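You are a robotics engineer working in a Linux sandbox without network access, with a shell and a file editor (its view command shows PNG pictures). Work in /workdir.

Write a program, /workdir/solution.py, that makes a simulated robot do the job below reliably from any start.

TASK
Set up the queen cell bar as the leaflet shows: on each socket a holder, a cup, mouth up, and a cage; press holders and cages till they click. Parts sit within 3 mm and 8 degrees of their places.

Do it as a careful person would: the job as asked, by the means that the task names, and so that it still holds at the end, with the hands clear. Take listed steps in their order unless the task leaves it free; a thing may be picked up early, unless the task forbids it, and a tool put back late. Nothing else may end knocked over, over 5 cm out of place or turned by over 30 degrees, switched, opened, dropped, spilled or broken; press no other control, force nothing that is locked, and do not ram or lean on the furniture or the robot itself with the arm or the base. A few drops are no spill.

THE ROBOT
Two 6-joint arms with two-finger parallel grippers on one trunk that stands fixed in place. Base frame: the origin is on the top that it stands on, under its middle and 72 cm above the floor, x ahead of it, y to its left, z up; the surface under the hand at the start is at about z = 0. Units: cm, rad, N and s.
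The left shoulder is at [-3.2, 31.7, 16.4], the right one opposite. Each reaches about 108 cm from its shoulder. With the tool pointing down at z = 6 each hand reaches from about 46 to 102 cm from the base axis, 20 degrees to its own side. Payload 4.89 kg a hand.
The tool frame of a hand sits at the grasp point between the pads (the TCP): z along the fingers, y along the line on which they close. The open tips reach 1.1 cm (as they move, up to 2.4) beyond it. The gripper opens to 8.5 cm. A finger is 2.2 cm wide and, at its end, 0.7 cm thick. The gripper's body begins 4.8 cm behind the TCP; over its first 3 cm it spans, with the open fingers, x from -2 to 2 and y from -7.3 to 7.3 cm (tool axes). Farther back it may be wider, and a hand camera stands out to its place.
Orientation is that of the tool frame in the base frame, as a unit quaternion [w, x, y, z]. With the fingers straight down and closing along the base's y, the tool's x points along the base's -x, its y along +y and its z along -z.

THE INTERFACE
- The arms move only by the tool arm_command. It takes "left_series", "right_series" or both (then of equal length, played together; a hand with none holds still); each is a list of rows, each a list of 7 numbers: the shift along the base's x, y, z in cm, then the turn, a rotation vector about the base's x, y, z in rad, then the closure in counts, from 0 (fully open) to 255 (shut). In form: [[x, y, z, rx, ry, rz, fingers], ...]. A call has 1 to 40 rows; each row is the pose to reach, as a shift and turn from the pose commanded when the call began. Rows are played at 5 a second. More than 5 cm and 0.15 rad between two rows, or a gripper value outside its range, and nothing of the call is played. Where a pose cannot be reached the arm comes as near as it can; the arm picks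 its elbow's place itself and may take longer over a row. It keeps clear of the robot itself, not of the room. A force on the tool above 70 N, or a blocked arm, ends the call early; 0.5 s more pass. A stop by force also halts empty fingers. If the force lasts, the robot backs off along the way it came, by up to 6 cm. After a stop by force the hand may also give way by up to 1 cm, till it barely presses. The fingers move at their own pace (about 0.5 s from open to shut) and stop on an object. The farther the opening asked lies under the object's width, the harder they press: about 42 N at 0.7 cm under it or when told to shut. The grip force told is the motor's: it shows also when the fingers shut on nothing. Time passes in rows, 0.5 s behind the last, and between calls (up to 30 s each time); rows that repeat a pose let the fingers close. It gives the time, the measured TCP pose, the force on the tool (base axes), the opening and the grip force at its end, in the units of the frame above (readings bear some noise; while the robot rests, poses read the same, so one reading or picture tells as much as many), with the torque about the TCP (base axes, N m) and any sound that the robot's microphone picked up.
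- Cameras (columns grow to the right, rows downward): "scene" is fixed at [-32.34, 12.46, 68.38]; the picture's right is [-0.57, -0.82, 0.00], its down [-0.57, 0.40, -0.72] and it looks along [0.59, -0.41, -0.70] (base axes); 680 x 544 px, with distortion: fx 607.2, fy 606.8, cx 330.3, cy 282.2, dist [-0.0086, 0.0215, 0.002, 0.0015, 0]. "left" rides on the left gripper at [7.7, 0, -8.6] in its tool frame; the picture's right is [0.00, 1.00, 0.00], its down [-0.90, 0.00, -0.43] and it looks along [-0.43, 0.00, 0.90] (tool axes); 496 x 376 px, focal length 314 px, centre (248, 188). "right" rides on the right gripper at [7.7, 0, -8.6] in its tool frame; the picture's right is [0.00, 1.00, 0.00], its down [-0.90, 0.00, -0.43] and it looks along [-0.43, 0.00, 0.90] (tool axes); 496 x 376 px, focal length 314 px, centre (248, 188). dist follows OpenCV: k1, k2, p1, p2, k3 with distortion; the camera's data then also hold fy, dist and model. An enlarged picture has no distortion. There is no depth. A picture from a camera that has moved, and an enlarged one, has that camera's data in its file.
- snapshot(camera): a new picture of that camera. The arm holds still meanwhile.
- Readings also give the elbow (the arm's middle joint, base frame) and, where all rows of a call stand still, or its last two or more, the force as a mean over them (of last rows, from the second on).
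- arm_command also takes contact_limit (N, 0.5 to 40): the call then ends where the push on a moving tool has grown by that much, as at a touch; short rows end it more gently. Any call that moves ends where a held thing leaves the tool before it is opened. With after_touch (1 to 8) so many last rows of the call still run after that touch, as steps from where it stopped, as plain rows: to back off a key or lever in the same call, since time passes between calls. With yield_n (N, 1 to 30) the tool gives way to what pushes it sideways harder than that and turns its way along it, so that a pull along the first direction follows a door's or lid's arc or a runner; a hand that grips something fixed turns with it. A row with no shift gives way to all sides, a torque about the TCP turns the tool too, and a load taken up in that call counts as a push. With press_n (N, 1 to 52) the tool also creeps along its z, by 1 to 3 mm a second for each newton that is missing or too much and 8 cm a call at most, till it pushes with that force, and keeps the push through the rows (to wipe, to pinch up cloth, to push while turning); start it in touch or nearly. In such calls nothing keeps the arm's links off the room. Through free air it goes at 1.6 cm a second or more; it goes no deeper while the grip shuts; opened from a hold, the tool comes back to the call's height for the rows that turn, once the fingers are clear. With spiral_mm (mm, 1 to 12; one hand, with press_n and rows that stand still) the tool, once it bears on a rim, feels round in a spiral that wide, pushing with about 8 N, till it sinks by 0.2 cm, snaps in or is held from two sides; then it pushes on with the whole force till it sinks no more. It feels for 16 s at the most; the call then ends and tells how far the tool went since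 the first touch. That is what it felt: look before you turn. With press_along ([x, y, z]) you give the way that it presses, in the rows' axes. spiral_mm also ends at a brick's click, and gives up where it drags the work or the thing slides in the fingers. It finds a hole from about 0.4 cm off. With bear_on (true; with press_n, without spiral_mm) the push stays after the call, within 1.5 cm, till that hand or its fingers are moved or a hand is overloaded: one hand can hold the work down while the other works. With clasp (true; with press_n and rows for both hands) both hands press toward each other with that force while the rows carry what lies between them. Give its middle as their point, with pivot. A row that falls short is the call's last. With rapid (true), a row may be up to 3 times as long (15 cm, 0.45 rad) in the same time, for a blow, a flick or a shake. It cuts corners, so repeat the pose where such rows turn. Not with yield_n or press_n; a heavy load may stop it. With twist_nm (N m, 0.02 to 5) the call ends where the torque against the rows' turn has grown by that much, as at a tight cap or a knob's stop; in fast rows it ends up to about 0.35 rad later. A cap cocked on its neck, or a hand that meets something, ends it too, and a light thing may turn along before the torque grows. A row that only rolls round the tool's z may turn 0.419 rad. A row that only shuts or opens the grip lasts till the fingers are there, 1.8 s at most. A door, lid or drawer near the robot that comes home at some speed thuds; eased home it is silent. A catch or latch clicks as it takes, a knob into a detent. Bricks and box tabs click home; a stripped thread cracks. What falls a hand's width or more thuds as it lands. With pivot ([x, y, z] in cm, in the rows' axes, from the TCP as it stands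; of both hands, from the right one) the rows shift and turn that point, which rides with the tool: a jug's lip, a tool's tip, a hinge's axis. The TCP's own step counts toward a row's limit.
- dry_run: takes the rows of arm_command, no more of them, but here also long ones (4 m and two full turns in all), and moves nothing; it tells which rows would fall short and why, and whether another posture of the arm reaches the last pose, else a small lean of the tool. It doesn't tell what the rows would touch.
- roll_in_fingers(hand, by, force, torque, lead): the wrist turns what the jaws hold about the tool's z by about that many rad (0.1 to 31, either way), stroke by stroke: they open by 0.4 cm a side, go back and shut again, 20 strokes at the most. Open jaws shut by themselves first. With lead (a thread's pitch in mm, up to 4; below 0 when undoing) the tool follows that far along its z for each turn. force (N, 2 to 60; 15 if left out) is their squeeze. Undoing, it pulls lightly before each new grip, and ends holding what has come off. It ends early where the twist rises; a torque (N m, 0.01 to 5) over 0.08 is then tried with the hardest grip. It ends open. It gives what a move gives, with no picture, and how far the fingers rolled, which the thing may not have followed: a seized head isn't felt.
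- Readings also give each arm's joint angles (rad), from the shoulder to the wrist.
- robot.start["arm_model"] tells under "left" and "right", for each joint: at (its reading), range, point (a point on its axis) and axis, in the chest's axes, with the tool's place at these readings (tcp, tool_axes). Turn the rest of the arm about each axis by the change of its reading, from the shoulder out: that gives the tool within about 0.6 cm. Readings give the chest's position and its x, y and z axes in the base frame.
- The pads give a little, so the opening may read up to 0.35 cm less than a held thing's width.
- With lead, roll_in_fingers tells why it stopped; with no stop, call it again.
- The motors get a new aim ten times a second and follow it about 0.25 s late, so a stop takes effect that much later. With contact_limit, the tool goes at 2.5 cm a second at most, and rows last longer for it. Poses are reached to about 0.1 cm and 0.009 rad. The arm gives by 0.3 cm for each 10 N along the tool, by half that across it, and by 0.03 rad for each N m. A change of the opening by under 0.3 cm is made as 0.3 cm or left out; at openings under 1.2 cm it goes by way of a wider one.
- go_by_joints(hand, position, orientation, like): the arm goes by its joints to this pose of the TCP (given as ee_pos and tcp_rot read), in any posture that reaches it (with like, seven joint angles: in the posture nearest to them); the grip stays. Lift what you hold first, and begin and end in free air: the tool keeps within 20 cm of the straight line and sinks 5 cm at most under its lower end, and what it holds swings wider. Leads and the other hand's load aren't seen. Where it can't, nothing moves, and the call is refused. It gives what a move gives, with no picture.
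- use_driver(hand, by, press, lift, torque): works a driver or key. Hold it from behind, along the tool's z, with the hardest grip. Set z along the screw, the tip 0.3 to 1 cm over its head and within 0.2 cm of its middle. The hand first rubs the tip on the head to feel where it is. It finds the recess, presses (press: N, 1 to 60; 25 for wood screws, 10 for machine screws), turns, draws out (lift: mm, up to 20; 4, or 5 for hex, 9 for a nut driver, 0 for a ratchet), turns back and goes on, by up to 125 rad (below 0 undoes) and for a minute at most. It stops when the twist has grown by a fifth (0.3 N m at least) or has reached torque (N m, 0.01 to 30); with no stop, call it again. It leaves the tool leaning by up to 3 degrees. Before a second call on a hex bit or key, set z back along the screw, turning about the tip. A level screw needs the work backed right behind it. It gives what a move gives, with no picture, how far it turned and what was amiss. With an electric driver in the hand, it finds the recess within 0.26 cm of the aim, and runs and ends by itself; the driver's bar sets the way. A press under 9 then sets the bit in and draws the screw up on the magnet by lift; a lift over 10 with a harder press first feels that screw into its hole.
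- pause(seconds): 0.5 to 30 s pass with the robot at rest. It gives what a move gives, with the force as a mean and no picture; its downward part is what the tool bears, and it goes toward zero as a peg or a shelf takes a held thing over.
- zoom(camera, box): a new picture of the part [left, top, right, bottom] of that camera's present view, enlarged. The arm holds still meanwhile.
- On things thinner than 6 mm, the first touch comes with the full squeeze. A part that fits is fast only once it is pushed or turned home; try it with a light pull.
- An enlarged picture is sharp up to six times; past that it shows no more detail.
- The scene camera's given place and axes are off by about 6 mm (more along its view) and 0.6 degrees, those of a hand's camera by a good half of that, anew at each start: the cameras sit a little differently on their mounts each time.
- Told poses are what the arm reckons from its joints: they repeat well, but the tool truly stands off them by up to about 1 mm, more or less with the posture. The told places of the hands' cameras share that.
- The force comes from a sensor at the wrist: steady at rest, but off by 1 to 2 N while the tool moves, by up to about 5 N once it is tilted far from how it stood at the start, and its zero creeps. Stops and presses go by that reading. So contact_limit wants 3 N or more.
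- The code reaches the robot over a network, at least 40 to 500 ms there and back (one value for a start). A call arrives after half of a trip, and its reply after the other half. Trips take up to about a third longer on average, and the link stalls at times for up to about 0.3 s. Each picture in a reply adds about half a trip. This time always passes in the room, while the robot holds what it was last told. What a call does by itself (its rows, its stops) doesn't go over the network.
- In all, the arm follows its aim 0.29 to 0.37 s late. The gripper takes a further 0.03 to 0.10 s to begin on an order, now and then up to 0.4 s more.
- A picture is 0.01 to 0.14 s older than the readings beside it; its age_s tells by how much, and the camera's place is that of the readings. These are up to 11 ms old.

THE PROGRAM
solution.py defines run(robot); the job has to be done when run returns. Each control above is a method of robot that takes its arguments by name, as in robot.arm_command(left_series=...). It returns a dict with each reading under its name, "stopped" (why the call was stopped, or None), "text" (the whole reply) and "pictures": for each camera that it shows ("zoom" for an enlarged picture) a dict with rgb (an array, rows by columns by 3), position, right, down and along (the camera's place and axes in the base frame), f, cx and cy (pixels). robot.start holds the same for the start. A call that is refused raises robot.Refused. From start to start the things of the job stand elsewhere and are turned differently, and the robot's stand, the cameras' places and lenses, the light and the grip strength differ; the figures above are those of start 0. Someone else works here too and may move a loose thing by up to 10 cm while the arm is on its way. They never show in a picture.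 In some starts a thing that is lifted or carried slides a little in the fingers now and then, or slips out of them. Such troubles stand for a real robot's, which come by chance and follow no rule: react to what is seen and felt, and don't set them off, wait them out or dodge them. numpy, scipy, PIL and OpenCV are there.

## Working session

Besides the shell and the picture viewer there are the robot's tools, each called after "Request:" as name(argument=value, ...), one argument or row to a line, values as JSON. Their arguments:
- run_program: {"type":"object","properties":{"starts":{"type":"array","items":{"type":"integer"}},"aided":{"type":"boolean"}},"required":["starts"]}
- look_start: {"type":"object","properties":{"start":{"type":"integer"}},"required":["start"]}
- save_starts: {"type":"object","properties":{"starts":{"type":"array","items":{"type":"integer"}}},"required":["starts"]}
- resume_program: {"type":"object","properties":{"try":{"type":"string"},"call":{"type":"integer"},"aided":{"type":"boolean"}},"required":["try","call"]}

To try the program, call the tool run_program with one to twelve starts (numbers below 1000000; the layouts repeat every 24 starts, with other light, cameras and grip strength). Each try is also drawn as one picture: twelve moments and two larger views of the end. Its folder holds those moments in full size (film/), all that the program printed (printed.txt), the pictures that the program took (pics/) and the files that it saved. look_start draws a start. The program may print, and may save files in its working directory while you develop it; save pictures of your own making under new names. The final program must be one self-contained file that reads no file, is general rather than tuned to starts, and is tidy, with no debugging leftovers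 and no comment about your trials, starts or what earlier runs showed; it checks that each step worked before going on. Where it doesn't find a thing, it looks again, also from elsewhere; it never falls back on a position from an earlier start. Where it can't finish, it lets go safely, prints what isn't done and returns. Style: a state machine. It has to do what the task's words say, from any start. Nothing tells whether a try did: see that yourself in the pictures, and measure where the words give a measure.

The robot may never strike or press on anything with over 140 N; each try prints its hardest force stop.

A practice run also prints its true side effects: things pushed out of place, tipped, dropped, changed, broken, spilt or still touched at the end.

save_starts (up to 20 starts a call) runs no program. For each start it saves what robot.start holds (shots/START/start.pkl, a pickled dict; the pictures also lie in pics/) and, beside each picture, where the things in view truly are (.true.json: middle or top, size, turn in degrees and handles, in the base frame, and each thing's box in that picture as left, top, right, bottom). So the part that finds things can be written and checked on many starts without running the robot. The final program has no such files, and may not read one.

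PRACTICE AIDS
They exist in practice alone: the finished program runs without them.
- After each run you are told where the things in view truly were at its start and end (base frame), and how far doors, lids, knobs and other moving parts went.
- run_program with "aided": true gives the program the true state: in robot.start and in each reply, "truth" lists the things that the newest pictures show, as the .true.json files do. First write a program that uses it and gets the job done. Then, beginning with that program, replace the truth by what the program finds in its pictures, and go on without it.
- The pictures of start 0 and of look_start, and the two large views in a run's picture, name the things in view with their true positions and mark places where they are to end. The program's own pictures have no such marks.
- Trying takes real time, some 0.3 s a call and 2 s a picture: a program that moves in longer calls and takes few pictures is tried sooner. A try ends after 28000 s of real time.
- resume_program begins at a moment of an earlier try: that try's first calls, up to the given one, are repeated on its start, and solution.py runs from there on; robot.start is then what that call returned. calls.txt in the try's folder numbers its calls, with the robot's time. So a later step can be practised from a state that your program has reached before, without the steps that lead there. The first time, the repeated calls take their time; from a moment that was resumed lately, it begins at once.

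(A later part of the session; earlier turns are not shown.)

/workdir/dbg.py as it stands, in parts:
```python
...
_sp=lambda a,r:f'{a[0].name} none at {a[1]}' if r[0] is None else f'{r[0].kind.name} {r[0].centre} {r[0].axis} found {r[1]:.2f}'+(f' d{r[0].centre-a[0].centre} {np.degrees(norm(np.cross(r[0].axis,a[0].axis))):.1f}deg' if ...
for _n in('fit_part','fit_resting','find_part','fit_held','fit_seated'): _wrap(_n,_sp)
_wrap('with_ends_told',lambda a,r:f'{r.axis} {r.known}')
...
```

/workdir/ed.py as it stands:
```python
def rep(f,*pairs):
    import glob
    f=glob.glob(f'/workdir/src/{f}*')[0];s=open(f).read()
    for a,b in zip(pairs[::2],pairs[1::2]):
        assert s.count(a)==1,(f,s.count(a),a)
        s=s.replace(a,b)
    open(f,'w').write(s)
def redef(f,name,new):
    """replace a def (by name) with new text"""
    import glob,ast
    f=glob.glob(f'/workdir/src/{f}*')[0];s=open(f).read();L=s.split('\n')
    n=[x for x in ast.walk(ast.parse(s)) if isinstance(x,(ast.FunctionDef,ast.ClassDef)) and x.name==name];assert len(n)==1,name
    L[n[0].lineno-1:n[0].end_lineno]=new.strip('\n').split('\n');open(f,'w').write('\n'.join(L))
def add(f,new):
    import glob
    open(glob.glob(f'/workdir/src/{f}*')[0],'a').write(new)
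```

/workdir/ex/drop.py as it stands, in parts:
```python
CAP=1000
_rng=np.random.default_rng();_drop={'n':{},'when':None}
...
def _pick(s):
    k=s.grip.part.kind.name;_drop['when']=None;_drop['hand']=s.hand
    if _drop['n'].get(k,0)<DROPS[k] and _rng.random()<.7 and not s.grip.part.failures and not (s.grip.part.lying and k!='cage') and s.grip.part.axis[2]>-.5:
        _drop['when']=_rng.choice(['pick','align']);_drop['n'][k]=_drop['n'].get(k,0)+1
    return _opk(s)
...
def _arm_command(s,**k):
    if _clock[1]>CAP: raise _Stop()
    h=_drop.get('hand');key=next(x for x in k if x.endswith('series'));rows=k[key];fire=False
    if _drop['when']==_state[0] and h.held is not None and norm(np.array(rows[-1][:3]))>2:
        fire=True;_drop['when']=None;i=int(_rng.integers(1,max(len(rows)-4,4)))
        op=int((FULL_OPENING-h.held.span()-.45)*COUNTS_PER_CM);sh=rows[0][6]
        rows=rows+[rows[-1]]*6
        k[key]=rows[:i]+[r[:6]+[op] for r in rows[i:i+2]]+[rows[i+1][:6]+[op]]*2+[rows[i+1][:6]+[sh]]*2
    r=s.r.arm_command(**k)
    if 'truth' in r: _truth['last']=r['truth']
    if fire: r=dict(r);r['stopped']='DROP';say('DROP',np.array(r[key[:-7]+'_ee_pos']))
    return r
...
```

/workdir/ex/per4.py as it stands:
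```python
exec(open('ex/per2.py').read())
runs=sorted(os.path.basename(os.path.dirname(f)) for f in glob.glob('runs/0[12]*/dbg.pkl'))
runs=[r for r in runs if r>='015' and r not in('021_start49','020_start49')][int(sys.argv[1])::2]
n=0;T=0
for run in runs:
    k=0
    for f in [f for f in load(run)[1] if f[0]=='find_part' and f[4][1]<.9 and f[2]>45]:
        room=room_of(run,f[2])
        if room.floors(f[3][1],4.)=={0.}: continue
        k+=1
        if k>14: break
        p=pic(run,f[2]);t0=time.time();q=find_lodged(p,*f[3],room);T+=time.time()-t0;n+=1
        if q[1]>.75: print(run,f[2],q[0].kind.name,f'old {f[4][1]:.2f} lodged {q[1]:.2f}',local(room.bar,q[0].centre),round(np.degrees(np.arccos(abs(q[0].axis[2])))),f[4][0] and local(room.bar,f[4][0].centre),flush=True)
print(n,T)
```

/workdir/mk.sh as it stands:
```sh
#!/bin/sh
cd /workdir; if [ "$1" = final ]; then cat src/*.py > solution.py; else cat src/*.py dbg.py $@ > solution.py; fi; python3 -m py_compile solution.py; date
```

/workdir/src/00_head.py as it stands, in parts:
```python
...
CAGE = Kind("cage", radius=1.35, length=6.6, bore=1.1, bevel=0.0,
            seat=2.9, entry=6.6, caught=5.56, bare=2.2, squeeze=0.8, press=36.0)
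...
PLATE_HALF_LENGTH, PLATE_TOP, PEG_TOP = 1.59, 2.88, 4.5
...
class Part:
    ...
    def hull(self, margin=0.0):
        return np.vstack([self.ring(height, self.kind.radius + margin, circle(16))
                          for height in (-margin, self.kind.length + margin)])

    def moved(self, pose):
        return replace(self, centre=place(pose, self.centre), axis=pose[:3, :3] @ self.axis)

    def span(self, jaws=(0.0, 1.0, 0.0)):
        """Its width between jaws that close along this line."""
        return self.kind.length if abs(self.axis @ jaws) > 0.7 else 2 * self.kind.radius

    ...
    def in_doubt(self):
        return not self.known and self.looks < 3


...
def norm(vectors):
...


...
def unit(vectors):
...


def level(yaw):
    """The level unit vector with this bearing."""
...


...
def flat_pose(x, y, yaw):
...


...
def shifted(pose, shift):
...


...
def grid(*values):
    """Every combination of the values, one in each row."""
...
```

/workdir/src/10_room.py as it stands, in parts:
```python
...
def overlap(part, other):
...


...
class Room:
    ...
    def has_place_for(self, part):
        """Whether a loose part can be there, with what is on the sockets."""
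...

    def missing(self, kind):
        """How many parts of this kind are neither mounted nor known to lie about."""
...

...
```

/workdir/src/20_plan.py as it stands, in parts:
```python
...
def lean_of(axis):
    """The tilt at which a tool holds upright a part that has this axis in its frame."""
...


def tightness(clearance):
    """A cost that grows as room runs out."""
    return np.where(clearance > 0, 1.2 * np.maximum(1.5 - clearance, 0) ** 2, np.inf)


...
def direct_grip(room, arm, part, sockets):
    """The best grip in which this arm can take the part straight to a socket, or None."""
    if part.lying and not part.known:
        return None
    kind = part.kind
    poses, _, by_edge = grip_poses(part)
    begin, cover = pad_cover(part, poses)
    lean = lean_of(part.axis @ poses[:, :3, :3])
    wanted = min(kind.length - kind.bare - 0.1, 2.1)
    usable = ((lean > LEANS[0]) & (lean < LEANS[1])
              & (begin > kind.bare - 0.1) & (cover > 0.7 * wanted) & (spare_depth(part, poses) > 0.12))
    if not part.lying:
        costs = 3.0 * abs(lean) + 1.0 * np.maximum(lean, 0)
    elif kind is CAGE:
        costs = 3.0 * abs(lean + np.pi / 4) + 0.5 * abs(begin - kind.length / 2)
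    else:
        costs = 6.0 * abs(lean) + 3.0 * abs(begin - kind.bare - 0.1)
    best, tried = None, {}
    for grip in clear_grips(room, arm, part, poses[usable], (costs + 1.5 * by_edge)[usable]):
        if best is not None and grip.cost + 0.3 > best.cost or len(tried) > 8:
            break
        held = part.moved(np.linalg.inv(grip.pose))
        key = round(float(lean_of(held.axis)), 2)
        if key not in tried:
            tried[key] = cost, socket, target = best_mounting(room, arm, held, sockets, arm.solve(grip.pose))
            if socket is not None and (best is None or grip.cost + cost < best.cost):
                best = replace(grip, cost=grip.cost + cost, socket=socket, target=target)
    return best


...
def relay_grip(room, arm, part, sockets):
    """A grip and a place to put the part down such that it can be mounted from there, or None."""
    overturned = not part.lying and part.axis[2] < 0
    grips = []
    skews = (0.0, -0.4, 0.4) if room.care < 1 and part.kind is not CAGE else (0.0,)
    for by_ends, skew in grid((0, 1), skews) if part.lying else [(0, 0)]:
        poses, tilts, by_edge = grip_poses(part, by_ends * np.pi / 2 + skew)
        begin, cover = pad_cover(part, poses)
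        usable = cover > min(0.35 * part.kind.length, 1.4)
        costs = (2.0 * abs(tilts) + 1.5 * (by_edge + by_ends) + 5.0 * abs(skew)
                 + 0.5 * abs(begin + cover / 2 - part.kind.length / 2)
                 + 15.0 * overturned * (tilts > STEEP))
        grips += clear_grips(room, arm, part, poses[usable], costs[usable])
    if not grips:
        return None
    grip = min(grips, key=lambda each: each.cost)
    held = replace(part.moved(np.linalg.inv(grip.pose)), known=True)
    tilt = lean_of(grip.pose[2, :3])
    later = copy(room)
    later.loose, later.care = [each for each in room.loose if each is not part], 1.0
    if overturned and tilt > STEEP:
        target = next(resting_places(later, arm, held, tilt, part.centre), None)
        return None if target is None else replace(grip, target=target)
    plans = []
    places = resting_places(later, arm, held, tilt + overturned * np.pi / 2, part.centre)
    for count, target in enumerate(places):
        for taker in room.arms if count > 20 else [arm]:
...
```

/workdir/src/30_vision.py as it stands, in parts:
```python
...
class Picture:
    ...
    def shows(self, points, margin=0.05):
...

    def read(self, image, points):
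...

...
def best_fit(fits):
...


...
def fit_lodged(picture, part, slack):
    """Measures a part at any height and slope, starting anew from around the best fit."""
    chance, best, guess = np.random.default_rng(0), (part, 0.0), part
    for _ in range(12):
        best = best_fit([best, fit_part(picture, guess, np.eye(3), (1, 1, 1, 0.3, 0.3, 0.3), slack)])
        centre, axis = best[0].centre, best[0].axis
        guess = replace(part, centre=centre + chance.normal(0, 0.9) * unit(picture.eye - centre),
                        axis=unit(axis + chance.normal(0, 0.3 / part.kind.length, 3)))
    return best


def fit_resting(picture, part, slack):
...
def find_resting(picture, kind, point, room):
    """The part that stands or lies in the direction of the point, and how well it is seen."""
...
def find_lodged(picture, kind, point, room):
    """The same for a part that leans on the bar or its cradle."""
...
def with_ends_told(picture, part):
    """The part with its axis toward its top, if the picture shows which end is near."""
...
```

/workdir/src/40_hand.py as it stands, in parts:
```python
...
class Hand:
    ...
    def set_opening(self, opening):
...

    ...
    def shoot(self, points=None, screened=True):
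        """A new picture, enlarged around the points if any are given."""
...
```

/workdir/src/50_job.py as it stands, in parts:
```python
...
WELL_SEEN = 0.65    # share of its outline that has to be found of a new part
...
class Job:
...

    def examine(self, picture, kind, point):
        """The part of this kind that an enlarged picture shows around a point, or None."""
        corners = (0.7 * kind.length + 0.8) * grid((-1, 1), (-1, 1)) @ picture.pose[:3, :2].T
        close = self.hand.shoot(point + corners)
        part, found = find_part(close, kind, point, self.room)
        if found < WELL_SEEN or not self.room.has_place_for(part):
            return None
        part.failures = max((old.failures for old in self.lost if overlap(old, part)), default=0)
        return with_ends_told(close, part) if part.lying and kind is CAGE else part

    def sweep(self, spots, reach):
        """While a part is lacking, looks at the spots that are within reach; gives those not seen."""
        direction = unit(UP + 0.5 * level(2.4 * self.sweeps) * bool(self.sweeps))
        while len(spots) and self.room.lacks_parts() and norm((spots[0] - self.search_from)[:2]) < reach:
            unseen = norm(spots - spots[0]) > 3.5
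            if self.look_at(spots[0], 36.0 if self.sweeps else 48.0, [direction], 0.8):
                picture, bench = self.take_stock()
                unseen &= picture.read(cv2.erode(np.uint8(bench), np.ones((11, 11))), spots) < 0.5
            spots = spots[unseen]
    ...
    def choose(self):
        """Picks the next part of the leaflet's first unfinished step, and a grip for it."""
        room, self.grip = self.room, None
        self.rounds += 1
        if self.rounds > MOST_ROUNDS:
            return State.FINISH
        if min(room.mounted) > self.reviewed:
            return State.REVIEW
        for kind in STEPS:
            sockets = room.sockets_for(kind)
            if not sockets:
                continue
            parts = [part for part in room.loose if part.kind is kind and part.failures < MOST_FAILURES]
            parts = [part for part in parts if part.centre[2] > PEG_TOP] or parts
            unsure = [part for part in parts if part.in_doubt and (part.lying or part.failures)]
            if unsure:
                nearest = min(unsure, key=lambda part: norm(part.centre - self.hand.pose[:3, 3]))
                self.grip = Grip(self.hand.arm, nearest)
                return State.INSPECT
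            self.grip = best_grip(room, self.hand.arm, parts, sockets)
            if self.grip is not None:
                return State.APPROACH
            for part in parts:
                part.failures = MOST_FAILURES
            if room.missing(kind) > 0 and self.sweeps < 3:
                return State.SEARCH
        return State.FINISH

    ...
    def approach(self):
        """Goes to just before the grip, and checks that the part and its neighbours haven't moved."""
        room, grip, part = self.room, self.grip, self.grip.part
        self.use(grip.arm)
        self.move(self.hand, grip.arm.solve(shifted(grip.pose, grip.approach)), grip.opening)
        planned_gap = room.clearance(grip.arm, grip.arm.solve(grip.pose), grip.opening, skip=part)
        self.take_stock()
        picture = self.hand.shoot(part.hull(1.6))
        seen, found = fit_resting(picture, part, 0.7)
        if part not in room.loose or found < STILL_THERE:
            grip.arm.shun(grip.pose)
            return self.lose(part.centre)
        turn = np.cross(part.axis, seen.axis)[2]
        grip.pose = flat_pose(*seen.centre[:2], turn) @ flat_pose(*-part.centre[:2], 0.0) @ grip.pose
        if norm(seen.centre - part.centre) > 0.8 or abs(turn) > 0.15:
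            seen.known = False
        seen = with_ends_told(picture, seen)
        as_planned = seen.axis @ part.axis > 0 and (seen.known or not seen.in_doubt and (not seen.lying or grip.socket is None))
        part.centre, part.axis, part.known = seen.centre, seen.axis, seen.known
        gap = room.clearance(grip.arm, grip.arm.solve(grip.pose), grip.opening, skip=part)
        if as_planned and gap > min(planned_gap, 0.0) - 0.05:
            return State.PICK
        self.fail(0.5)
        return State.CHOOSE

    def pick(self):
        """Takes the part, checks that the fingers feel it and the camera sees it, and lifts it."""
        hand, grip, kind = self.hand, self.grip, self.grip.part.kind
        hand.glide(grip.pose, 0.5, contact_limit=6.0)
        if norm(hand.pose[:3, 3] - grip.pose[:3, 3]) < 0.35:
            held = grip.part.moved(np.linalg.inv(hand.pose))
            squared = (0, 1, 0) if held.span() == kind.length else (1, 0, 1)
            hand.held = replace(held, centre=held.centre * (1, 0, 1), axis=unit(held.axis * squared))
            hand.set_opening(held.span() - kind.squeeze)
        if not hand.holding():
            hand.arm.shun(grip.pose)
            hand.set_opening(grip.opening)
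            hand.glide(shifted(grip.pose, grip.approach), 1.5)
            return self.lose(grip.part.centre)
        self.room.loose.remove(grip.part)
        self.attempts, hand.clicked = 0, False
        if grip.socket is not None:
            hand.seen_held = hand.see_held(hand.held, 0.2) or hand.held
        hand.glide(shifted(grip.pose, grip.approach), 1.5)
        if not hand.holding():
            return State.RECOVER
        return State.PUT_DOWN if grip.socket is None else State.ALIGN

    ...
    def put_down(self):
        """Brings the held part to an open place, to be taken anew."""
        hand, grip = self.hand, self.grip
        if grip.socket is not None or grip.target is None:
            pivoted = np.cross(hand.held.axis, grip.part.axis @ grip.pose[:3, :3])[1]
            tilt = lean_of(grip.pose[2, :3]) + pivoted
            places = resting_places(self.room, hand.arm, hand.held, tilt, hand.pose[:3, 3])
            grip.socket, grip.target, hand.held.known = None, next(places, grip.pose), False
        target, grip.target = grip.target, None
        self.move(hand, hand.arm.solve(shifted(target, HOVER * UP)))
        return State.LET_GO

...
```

```bash
cd /workdir && export OMP_NUM_THREADS=1 && sed -i 's/\*f\[3\],room/*f[3][:2],room/' ex/per4.py && (timeout 560 python3 ex/per4.py 0 > /tmp/a0 & timeout 560 python3 ex/per4.py 1 > /tmp/a1; wait); cat /tmp/a0 /tmp/a1 | sed -E 's/ +/ /g'
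```

```text
015_start22 62 holder old 0.82 lodged 1.12 [ 1.03 -3.72 2.69] 90 [ 1.03 -3.74 2.1 ]
015_start7 50 holder old 0.73 lodged 1.12 [-9.51 3.15 2.74] 90 [-9.5 3.2 2.1]
015_start7 664 cup old 0.86 lodged 0.89 [-6.77 3.72 3.44] 74 [-6.75 2.59 2. ]
016_start21 144 holder old 0.00 lodged 1.10 [-9.32 -0.08 5.17] 22 None
016_start21 150 holder old 0.34 lodged 1.12 [-9.27 0.07 5.24] 22 [-9.17 -0.77 3.5 ]
016_start21 162 holder old 0.00 lodged 1.12 [-9.24 -0.07 5.18] 22 None
016_start23 112 holder old 0.00 lodged 1.12 [ 3.18 -0.05 5.12] 19 None
016_start23 128 holder old 0.00 lodged 1.12 [ 3.28 -0.02 5.11] 19 None
016_start23 134 holder old 0.49 lodged 1.12 [ 3.31 -0.28 5.16] 19 [2.84 0.27 3.5 ]
016_start7 171 holder old 0.78 lodged 0.82 [0.92 1.03 1.08] 28 [ 0.49 -0.69 3.6 ]
017_start45 308 holder old 0.59 lodged 1.10 [ 3.27 -1.37 4.86] 79 [ 3.3 -0.7 3.5]
017_start45 313 holder old 0.00 lodged 0.98 [ 3.26 -1.25 4.82] 80 None
020_start52 342 cage old 0.71 lodged 1.00 [3.48 0.39 6.56] 7 [ 5.73 -0.44 3.95]
021_start62 79 holder old 0.00 lodged 0.80 [-18.27 4.86 4.97] 42 None
021_start62 326 cage old 0.50 lodged 1.00 [2.85 0.08 6.44] 3 [ 5.32 -2.01 2.55]
021_start66 207 cage old 0.18 lodged 1.00 [-3.75 4.97 7.09] 89 [0.17 1.97 2.55]
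159 276.7390124797821
015_start12 318 cup old 0.81 lodged 0.82 [-9.65 -7.38 2.22] 24 [-9.65 -7.66 0.6 ]
015_start4 120 holder old 0.82 lodged 1.12 [-18.77 -4.85 1.92] 88 [-18.88 -4.69 0.9 ]
015_start4 125 holder old 0.82 lodged 1.12 [-18.93 -4.7 1.84] 89 [-18.91 -4.69 0.9 ]
015_start4 234 cup old 0.87 lodged 1.09 [-8.02 5.67 1.2 ] 90 [-8.02 5.67 0.6 ]
015_start4 349 cup old 0.61 lodged 0.83 [-1.71 -1.36 2.04] 15 [-2.04 -1.3 1.8 ]
015_start4 377 cup old 0.72 lodged 0.92 [-7.63 -1.68 3.41] 5 [-8.1 -2.13 1.8 ]
015_start4 380 cup old 0.60 lodged 0.90 [-1.5 -1.61 0.72] 21 [-1.41 -1.22 1.8 ]
016_start10 95 holder old 0.74 lodged 1.12 [-16.73 2.81 2.55] 0 [-16.81 2.69 2.2 ]
016_start4 253 holder old 0.84 lodged 1.12 [-19.01 6.25 1.86] 89 [-19.02 6.19 0.9 ]
017_start30 272 holder old 0.00 lodged 1.10 [-2.56 0.32 4.86] 14 None
017_start30 278 holder old 0.00 lodged 0.83 [-11.29 0.97 5.74] 5 None
017_start30 279 holder old 0.00 lodged 0.98 [-2.57 0.15 4.86] 14 None
021_start65 355 cage old 0.57 lodged 1.00 [ 9.04 -0.29 6.38] 2 [7.17 3.37 2.55]
022_start71 172 holder old 0.57 lodged 1.12 [3.74 1.31 4.87] 79 [3.93 0.49 3.5 ]
022_start71 178 holder old 0.00 lodged 0.85 [3.67 0.99 5.12] 76 None
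022_start71 185 holder old 0.00 lodged 1.12 [3.84 1.32 4.87] 79 None
022_start71 188 holder old 0.51 lodged 1.04 [3.8 1.12 4.91] 79 [2.81 2.73 2.1 ]
022_start71 194 holder old 0.00 lodged 1.02 [3.62 1.1 4.87] 79 None
022_start71 199 holder old 0.00 lodged 1.06 [3.58 1.35 5.06] 80 None
138 231.01726770401
```

```bash
cd /workdir && export OMP_NUM_THREADS=1 && python3 - <<'E'
from ed import *
rep('00','''        return not self.known and self.looks < 3''','''        return not self.known and not self.lodged and self.looks < 3''')
rep('30','''                        axis=unit(axis + chance.normal(0, 0.3 / part.kind.length, 3)))
    return best
''','''                        axis=unit(axis + chance.normal(0, 0.3 / part.kind.length, 3)))
    seen, found = best
    return seen, found * (found > 0.82 and picture.shows(seen.hull()).mean() > 0.75)
''')
rep('20','''def tightness(clearance):''','''def as_held(part, pose):
    """A part in the frame of the tool, once the jaws have centred and squared it."""
    held = part.moved(np.linalg.inv(pose))
    squared = (0, 1, 0) if held.span() == part.kind.length else (1, 0, 1)
    return replace(held, centre=held.centre * (1, 0, 1), axis=unit(held.axis * squared), lodged=False)


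def level_tilt(held, pose):
    """The tilt nearest to that of the pose at which a held part stands upright or lies level."""
    tilt, lean = lean_of(pose[2, :3]), lean_of(held.axis)
    if held.span() == held.kind.length:
        return tilt
    return lean + np.pi / 2 * round((tilt - lean) / (np.pi / 2))


def tightness(clearance):''',
'''        held = part.moved(np.linalg.inv(grip.pose))
        key''','''        held = as_held(part, grip.pose)
        key''',
'''    if part.lying and not part.known:
        return None''','''    if part.lodged or part.lying and not part.known:
        return None''',
'''        costs = (2.0 * abs(tilts) + 1.5 * (by_edge + by_ends) + 5.0 * abs(skew)
''','''        off_square = np.pi / 4 - abs(np.pi / 4 - np.arcsin(norm(np.cross(poses[:, :3, 1], part.axis)).clip(0, 1)))
        costs = (2.0 * abs(tilts) + 1.5 * (by_edge + by_ends) + 5.0 * off_square
''',
'''    held = replace(part.moved(np.linalg.inv(grip.pose)), known=True)
    tilt = lean_of(grip.pose[2, :3])
''','''    held = replace(as_held(part, grip.pose), known=True)
    tilt = level_tilt(held, grip.pose)
''')
redef('50','examine','''
    def examine(self, picture, kind, point):
        """The part of this kind that an enlarged picture shows around a point, or None."""
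        def failures(part):
            return max((old.failures for old in self.lost if overlap(old, part)), default=0)

        room = self.room
        corners = (0.7 * kind.length + 0.8) * grid((-1, 1), (-1, 1)) @ picture.pose[:3, :2].T
        close = self.hand.shoot(point + corners)
        part, found = find_resting(close, kind, point, room)
        doubtful = found < WELL_SEEN or found < 0.9 and failures(part)
        if doubtful and self.lost and room.missing(kind) > 0:
            part, found = best_fit([(part, found), find_lodged(close, kind, point, room)])
        if found < WELL_SEEN or not room.has_place_for(part):
            return None
        part.failures = failures(part)
        return with_ends_told(close, part) if part.lying and kind is CAGE else part
''')
rep('50','''            held = grip.part.moved(np.linalg.inv(hand.pose))
            squared = (0, 1, 0) if held.span() == kind.length else (1, 0, 1)
            hand.held = replace(held, centre=held.centre * (1, 0, 1), axis=unit(held.axis * squared))
            hand.set_opening(held.span() - kind.squeeze)''','''            hand.held = as_held(grip.part, hand.pose)
            hand.set_opening(hand.held.span() - kind.squeeze)''',
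'''            pivoted = np.cross(hand.held.axis, grip.part.axis @ grip.pose[:3, :3])[1]
            tilt = lean_of(grip.pose[2, :3]) + pivoted
''','''            tilt = level_tilt(hand.held, grip.pose)
''',
'''        grip.pose = flat_pose(*seen.centre[:2], turn) @ flat_pose(*-part.centre[:2], 0.0) @ grip.pose
''','''        grip.pose = shifted(flat_pose(0, 0, turn) @ shifted(grip.pose, -part.centre), seen.centre)
''',
'''if part.centre[2] > PEG_TOP] or parts''','''if part.lodged or part.centre[2] > PEG_TOP] or parts''')
for f in('dbg.py','view.py'):
    s=open(f).read().replace("'find_part'","'find_resting','find_lodged'" if f=='dbg.py' else "'find_part','find_resting','find_lodged'");open(f,'w').write(s)
s=open('dbg.py').read().replace('CAP=750','CAP=1100');open('dbg.py','w').write(s)
s=open('ex/drop.py').read()
s=s.replace("_rng.choice(['pick','align'])","'align'").replace("i=int(_rng.integers(1,max(len(rows)-4,4)))","i=max(1,len(rows)-int(_rng.integers(1,5)))").replace('CAP=1000','CAP=1300')
open('ex/drop2.py','w').write(s)
E
grep -n "find_part" src/*.py sm.py; ./mk.sh ex/drop2.py
```

```text
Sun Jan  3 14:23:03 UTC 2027
```

Request:
run_program(
  starts=[83,84,85,87,88,91,92,95],
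  aided=true,
)

```text
start 83: the program ran to its end; ended at 1142 s after 628 calls; force stops 0; side effects: none; picture: runs/023_start83/film.png
truly, at the start (base frame, cm): cell cup middle [7.1, -4.2, 0.8], turned 177.0 degrees; cell cup middle [18.7, -26.7, 0.8], turned 104.0 degrees; cell cup middle [40.7, -19.9, 0.8], turned 30.0 degrees; cell cup middle [29.9, -12.5, 0.8], turned 92.0 degrees; cup holder middle [23.9, -4.3, 1.0], turned -141.0 degrees; cell cage middle [49.2, -40.4, 1.4], turned 50.0 degrees; cup holder middle [8.0, -15.3, 1.0], turned 73.0 degrees; cell cage middle [44.6, -22.2, 1.4], turned 50.0 degrees; cup holder middle [22.0, -33.4, 1.0], turned -1.0 degrees; cell cage middle [40.8, -61.3, 1.4], turned 173.0 degrees; cup holder middle [31.0, -5.5, 1.0], turned 103.0 degrees; cell cage middle [30.9, -56.4, 1.4], turned -160.0 degrees; cell bar leaflet middle [51.1, -2.2, 13.3], turned -45.0 degrees
truly, at the end (base frame, cm): cell cup middle [29.3, -24.4, 5.8], turned -169.0 degrees; cell cup middle [33.5, -28.6, 5.8], turned -32.0 degrees; cup holder middle [25.0, -20.1, 4.7], turned -66.0 degrees; cell cage middle [29.3, -24.4, 6.2], turned 46.0 degrees; cup holder middle [33.5, -28.6, 4.7], turned 124.0 degrees; cell cage middle [20.8, -15.9, 6.2], turned 29.0 degrees; cup holder middle [29.3, -24.4, 4.7], turned 59.0 degrees; cell cage middle [25.1, -20.1, 6.2], turned 34.0 degrees; cup holder middle [20.8, -15.9, 4.7], turned 88.0 degrees; cell cage middle [33.5, -28.6, 6.2], turned 33.0 degrees

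start 84: the program ran to its end; ended at 1497 s after 733 calls; force stops 0; side effects: none; picture: runs/023_start84/film.png
truly, at the start (base frame, cm): cell cup middle [24.4, -38.8, 0.8], turned 123.0 degrees; cell cup middle [19.5, 1.4, 0.8], turned 147.0 degrees; cell cup middle [13.6, -25.7, 0.8], turned 91.0 degrees; cell cup middle [8.1, -15.4, 0.8], turned 64.0 degrees; cup holder middle [31.9, -11.8, 1.0], turned 177.0 degrees; cell cage middle [39.8, -56.7, 1.4], turned 3.0 degrees; cup holder middle [24.7, -31.2, 1.0], turned -67.0 degrees; cell cage middle [44.8, -24.1, 1.4], turned -48.0 degrees; cup holder middle [2.5, -19.2, 1.0], turned 67.0 degrees; cell cage middle [40.2, -25.9, 1.4], turned -65.0 degrees; cell cage middle [29.6, -35.8, 1.4], turned -80.0 degrees; cell bar leaflet middle [46.2, 2.3, 13.3], turned -62.0 degrees; queen cell bar middle [27.2, -22.3, 4.2], turned -45.0 degrees
truly, at the end (base frame, cm): cell cup middle [25.2, -20.2, 5.8], turned 105.0 degrees; cell cup middle [33.7, -28.6, 5.9], turned -32.0 degrees; cell cup middle [29.4, -24.4, 5.8], turned -38.0 degrees; cell cup middle [20.9, -15.9, 5.8], turned -72.0 degrees; cup holder middle [33.6, -28.6, 4.8], turned -106.0 degrees; cell cage middle [33.6, -28.6, 6.2], turned 45.0 degrees; cup holder middle [29.4, -24.4, 4.7], turned 4.0 degrees; cell cage middle [20.9, -15.9, 6.2], turned 60.0 degrees; cup holder middle [25.2, -20.1, 4.7], turned -42.0 degrees; cell cage middle [29.4, -24.4, 6.2], turned 64.0 degrees; cup holder middle [20.9, -15.9, 4.7], turned 27.0 degrees; cell cage middle [13.1, -36.2, 1.3], turned 33.0 degrees

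start 85: the program ran to its end; ended at 1130 s after 651 calls; force stops 0; side effects: none; picture: runs/023_start85/film.png
truly, at the start (base frame, cm): cell cup middle [22.4, -28.1, 0.8], turned -165.0 degrees; cell cup middle [9.8, -20.2, 0.8], turned 175.0 degrees; cup holder middle [17.9, -31.0, 1.0], turned -139.0 degrees; cell cage middle [66.4, -23.9, 1.4], turned 118.0 degrees; cell cage middle [48.8, -25.0, 1.4], turned 170.0 degrees; cup holder middle [27.3, -11.8, 1.0], turned 49.0 degrees; cell cage middle [37.0, -16.1, 1.4], turned -39.0 degrees; cup holder middle [32.9, -10.0, 1.0], turned 16.0 degrees; cell cage middle [61.4, -34.3, 1.4], turned -4.0 degrees; cell bar leaflet middle [40.6, 5.8, 13.3], turned -46.0 degrees; small straw skep middle [88.7, -31.5, 8.2], turned -45.0 degrees; queen cell bar middle [27.2, -22.3, 4.2], turned -45.0 degrees
truly, at the end (base frame, cm): cell cup middle [25.1, -20.2, 5.8], turned -166.0 degrees; cell cup middle [20.9, -15.9, 5.8], turned -9.0 degrees; cell cup middle [33.6, -28.6, 5.8], turned 101.0 degrees; cell cup middle [29.4, -24.4, 5.8], turned 128.0 degrees; cup holder middle [33.6, -28.6, 4.7], turned -101.0 degrees; cell cage middle [25.1, -20.2, 6.2], turned 23.0 degrees; cup holder middle [25.1, -20.2, 4.7], turned 94.0 degrees; cell cage middle [33.6, -28.6, 6.2], turned -156.0 degrees; cup holder middle [20.9, -15.9, 4.7], turned 64.0 degrees; cell cage middle [29.4, -24.4, 6.2], turned 22.0 degrees; cup holder middle [29.4, -24.4, 4.7], turned 1.0 degrees; cell cage middle [20.9, -15.9, 6.2], turned 72.0 degrees

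start 87: the program ran to its end; ended at 642 s after 432 calls; force stops 0; side effects: none; picture: runs/023_start87/film.png
truly, at the start (base frame, cm): cell cup middle [44.3, -4.0, 0.8], turned 38.0 degrees; cell cup middle [47.8, 12.2, 0.8], turned -144.0 degrees; cell cup middle [18.7, 6.1, 0.8], turned 28.0 degrees; cell cup middle [23.5, 20.2, 0.8], turned -27.0 degrees; cup holder middle [35.6, 24.5, 1.0], turned -120.0 degrees; cell cage middle [14.1, -13.9, 1.4], turned -36.0 degrees; cup holder middle [38.1, 15.5, 1.0], turned -141.0 degrees; cell cage middle [33.1, -33.8, 1.4], turned 88.0 degrees; cup holder middle [26.1, 15.3, 1.0], turned 122.0 degrees; cell cage middle [39.5, -12.9, 1.4], turned 110.0 degrees; cup holder middle [36.0, -6.1, 1.0], turned -29.0 degrees; cell cage middle [26.2, -29.8, 1.4], turned 15.0 degrees; cell bar leaflet middle [63.3, 6.2, 13.3], turned -85.0 degrees
truly, at the end (base frame, cm): cell cup middle [28.4, -14.0, 5.8], turned 85.0 degrees; cell cup middle [28.4, -7.9, 5.8], turned -42.0 degrees; cup holder middle [28.5, -14.0, 4.7], turned -79.0 degrees; cell cage middle [28.5, 4.0, 6.2], turned 180.0 degrees; cell cage middle [28.5, -14.0, 6.2], turned -165.0 degrees; cup holder middle [28.5, -8.0, 4.7], turned 166.0 degrees; cell cage middle [28.5, -2.0, 6.2], turned 178.0 degrees; cell cage middle [28.5, -8.0, 6.2], turned -166.0 degrees

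start 88: the program ran to its end; ended at 960 s after 571 calls; force stops 0; side effects: none; picture: runs/023_start88/film.png
truly, at the start (base frame, cm): cell cup middle [39.1, 5.8, 0.8], turned 18.0 degrees; cell cup middle [32.4, -13.0, 0.8], turned -107.0 degrees; cell cup middle [11.1, 9.2, 0.8], turned -154.0 degrees; cell cup middle [16.1, 21.5, 0.8], turned 125.0 degrees; cup holder middle [29.1, 20.0, 1.0], turned -111.0 degrees; cell cage middle [16.5, -20.1, 1.4], turned -117.0 degrees; cup holder middle [14.6, 4.1, 1.0], turned -112.0 degrees; cell cage middle [42.5, -41.0, 1.4], turned -137.0 degrees; cup holder middle [14.9, -9.4, 1.0], turned 55.0 degrees; cell cage middle [36.2, -20.0, 1.4], turned -60.0 degrees; cup holder middle [34.9, -7.2, 1.0], turned -45.0 degrees; cell cage middle [43.3, -31.3, 1.4], turned -85.0 degrees; cell bar leaflet middle [61.9, -13.4, 13.3], turned -90.0 degrees; small straw skep middle [60.5, -65.0, 8.2], turned -90.0 degrees
truly, at the end (base frame, cm): cell cup middle [23.5, -18.0, 5.8], turned 169.0 degrees; cell cup middle [23.5, -24.0, 5.8], turned -168.0 degrees; cup holder middle [23.5, -12.0, 4.7], turned 99.0 degrees; cell cage middle [23.5, -24.0, 6.2], turned 1.0 degrees; cup holder middle [23.5, -18.0, 4.7], turned -58.0 degrees; cell cage middle [23.5, -18.0, 6.2], turned -34.0 degrees; cell cage middle [23.5, -6.0, 6.2], turned 12.0 degrees; cup holder middle [23.5, -24.0, 4.7], turned 168.0 degrees; cell cage middle [23.5, -12.0, 6.2], turned 170.0 degrees

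start 91: the program ran to its end; ended at 1064 s after 496 calls; force stops 0; side effects: none; picture: runs/023_start91/film.png
truly, at the start (base frame, cm): cell cup middle [44.1, 27.5, 0.8], turned -95.0 degrees; cell cup middle [12.9, 9.7, 0.8], turned 66.0 degrees; cell cup middle [18.7, 32.7, 0.8], turned 52.0 degrees; cell cup middle [41.3, 24.4, 0.8], turned -105.0 degrees; cup holder middle [27.3, 45.0, 1.0], turned 176.0 degrees; cell cage middle [32.9, -14.6, 1.4], turned -92.0 degrees; cup holder middle [40.8, 41.2, 1.0], turned -148.0 degrees; cell cage middle [42.3, -9.9, 1.4], turned 105.0 degrees; cup holder middle [18.3, 45.2, 1.0], turned -68.0 degrees; cell cage middle [40.0, -32.8, 1.4], turned -24.0 degrees; cup holder middle [18.0, 17.2, 1.0], turned 42.0 degrees; cell cage middle [12.2, -1.1, 1.4], turned -92.0 degrees; cell bar leaflet middle [65.1, 13.9, 13.3], turned -85.0 degrees; small straw skep middle [65.5, -40.0, 8.2], turned -90.0 degrees; queen cell bar middle [28.5, 10.0, 4.2], turned -90.0 degrees
truly, at the end (base frame, cm): cell cup middle [28.5, 1.0, 5.8], turned -120.0 degrees; cell cup middle [28.5, 7.0, 5.9], turned -18.0 degrees; cup holder middle [28.5, 7.0, 4.8], turned 102.0 degrees; cell cage middle [28.5, 7.0, 6.2], turned -173.0 degrees; cup holder middle [28.5, 1.0, 4.7], turned 100.0 degrees; cell cage middle [28.5, 1.0, 6.2], turned -16.0 degrees

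start 92: the program ran to its end; ended at 980 s after 530 calls; force stops 0; side effects: none; picture: runs/023_start92/film.png
truly, at the start (base frame, cm): cell cup middle [37.3, 0.5, 0.8], turned -169.0 degrees; cell cup middle [16.9, 14.0, 0.8], turned 37.0 degrees; cell cup middle [38.3, 25.0, 0.8], turned 70.0 degrees; cell cup middle [22.9, 21.1, 0.8], turned 107.0 degrees; cell cage middle [22.7, -15.4, 1.4], turned 98.0 degrees; cup holder middle [32.8, 23.5, 1.0], turned 99.0 degrees; cell cage middle [14.0, -14.8, 1.4], turned 18.0 degrees; cup holder middle [17.3, -3.5, 1.0], turned 21.0 degrees; cell cage middle [42.1, -19.2, 1.4], turned -44.0 degrees; cup holder middle [17.8, 10.4, 1.0], turned 166.0 degrees; cell cage middle [36.1, -32.5, 1.4], turned 62.0 degrees; cell bar leaflet middle [65.0, -2.3, 13.3], turned -93.0 degrees; queen cell bar middle [28.5, -5.0, 4.2], turned -90.0 degrees
truly, at the end (base frame, cm): cell cup middle [28.6, -8.0, 5.8], turned 67.0 degrees; cell cup middle [28.5, -14.0, 5.8], turned 69.0 degrees; cell cage middle [28.5, -14.0, 6.2], turned -14.0 degrees; cup holder middle [28.5, -8.0, 4.7], turned 168.0 degrees; cell cage middle [28.5, -2.0, 6.2], turned -169.0 degrees; cell cage middle [28.5, -8.0, 6.2], turned 0.0 degrees; cup holder middle [28.5, -14.0, 4.7], turned -146.0 degrees; cell cage middle [28.5, 4.0, 6.2], turned -177.0 degrees

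start 95: the program ran to its end; ended at 1252 s after 682 calls; force stops 0; side effects: none; picture: runs/023_start95/film.png
truly, at the start (base frame, cm): cell cup middle [3.9, -17.2, 0.8], turned -137.0 degrees; cell cup middle [17.6, 8.8, 0.8], turned -153.0 degrees; cell cup middle [22.5, -3.3, 0.8], turned 124.0 degrees; cell cup middle [8.5, -20.0, 0.8], turned -114.0 degrees; cell cage middle [42.6, -28.1, 1.4], turned -44.0 degrees; cup holder middle [9.4, 0.7, 1.0], turned 8.0 degrees; cell cage middle [39.5, -43.1, 1.4], turned 145.0 degrees; cup holder middle [-2.1, 14.6, 1.0], turned -116.0 degrees; cell cage middle [26.5, -46.3, 1.4], turned 124.0 degrees; cup holder middle [-2.8, 8.1, 1.0], turned 112.0 degrees; cell cage middle [17.0, -33.2, 1.4], turned -71.0 degrees; small straw skep middle [81.7, -24.4, 8.2], turned -45.0 degrees; cell bar leaflet middle [41.1, 4.7, 13.3], turned -46.0 degrees
truly, at the end (base frame, cm): cell cup middle [26.5, -21.5, 5.9], turned -92.0 degrees; cell cup middle [22.3, -17.2, 5.8], turned -44.0 degrees; cell cup middle [18.0, -13.0, 5.8], turned -76.0 degrees; cell cage middle [26.5, -21.5, 6.2], turned 45.0 degrees; cup holder middle [18.0, -13.0, 4.7], turned 7.0 degrees; cell cage middle [13.8, -8.8, 6.2], turned -151.0 degrees; cup holder middle [22.3, -17.3, 4.7], turned -20.0 degrees; cell cage middle [18.0, -13.0, 6.2], turned -147.0 degrees; cup holder middle [26.5, -21.5, 4.8], turned 23.0 degrees; cell cage middle [25.1, -35.9, 1.4], turned -150.0 degrees
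```

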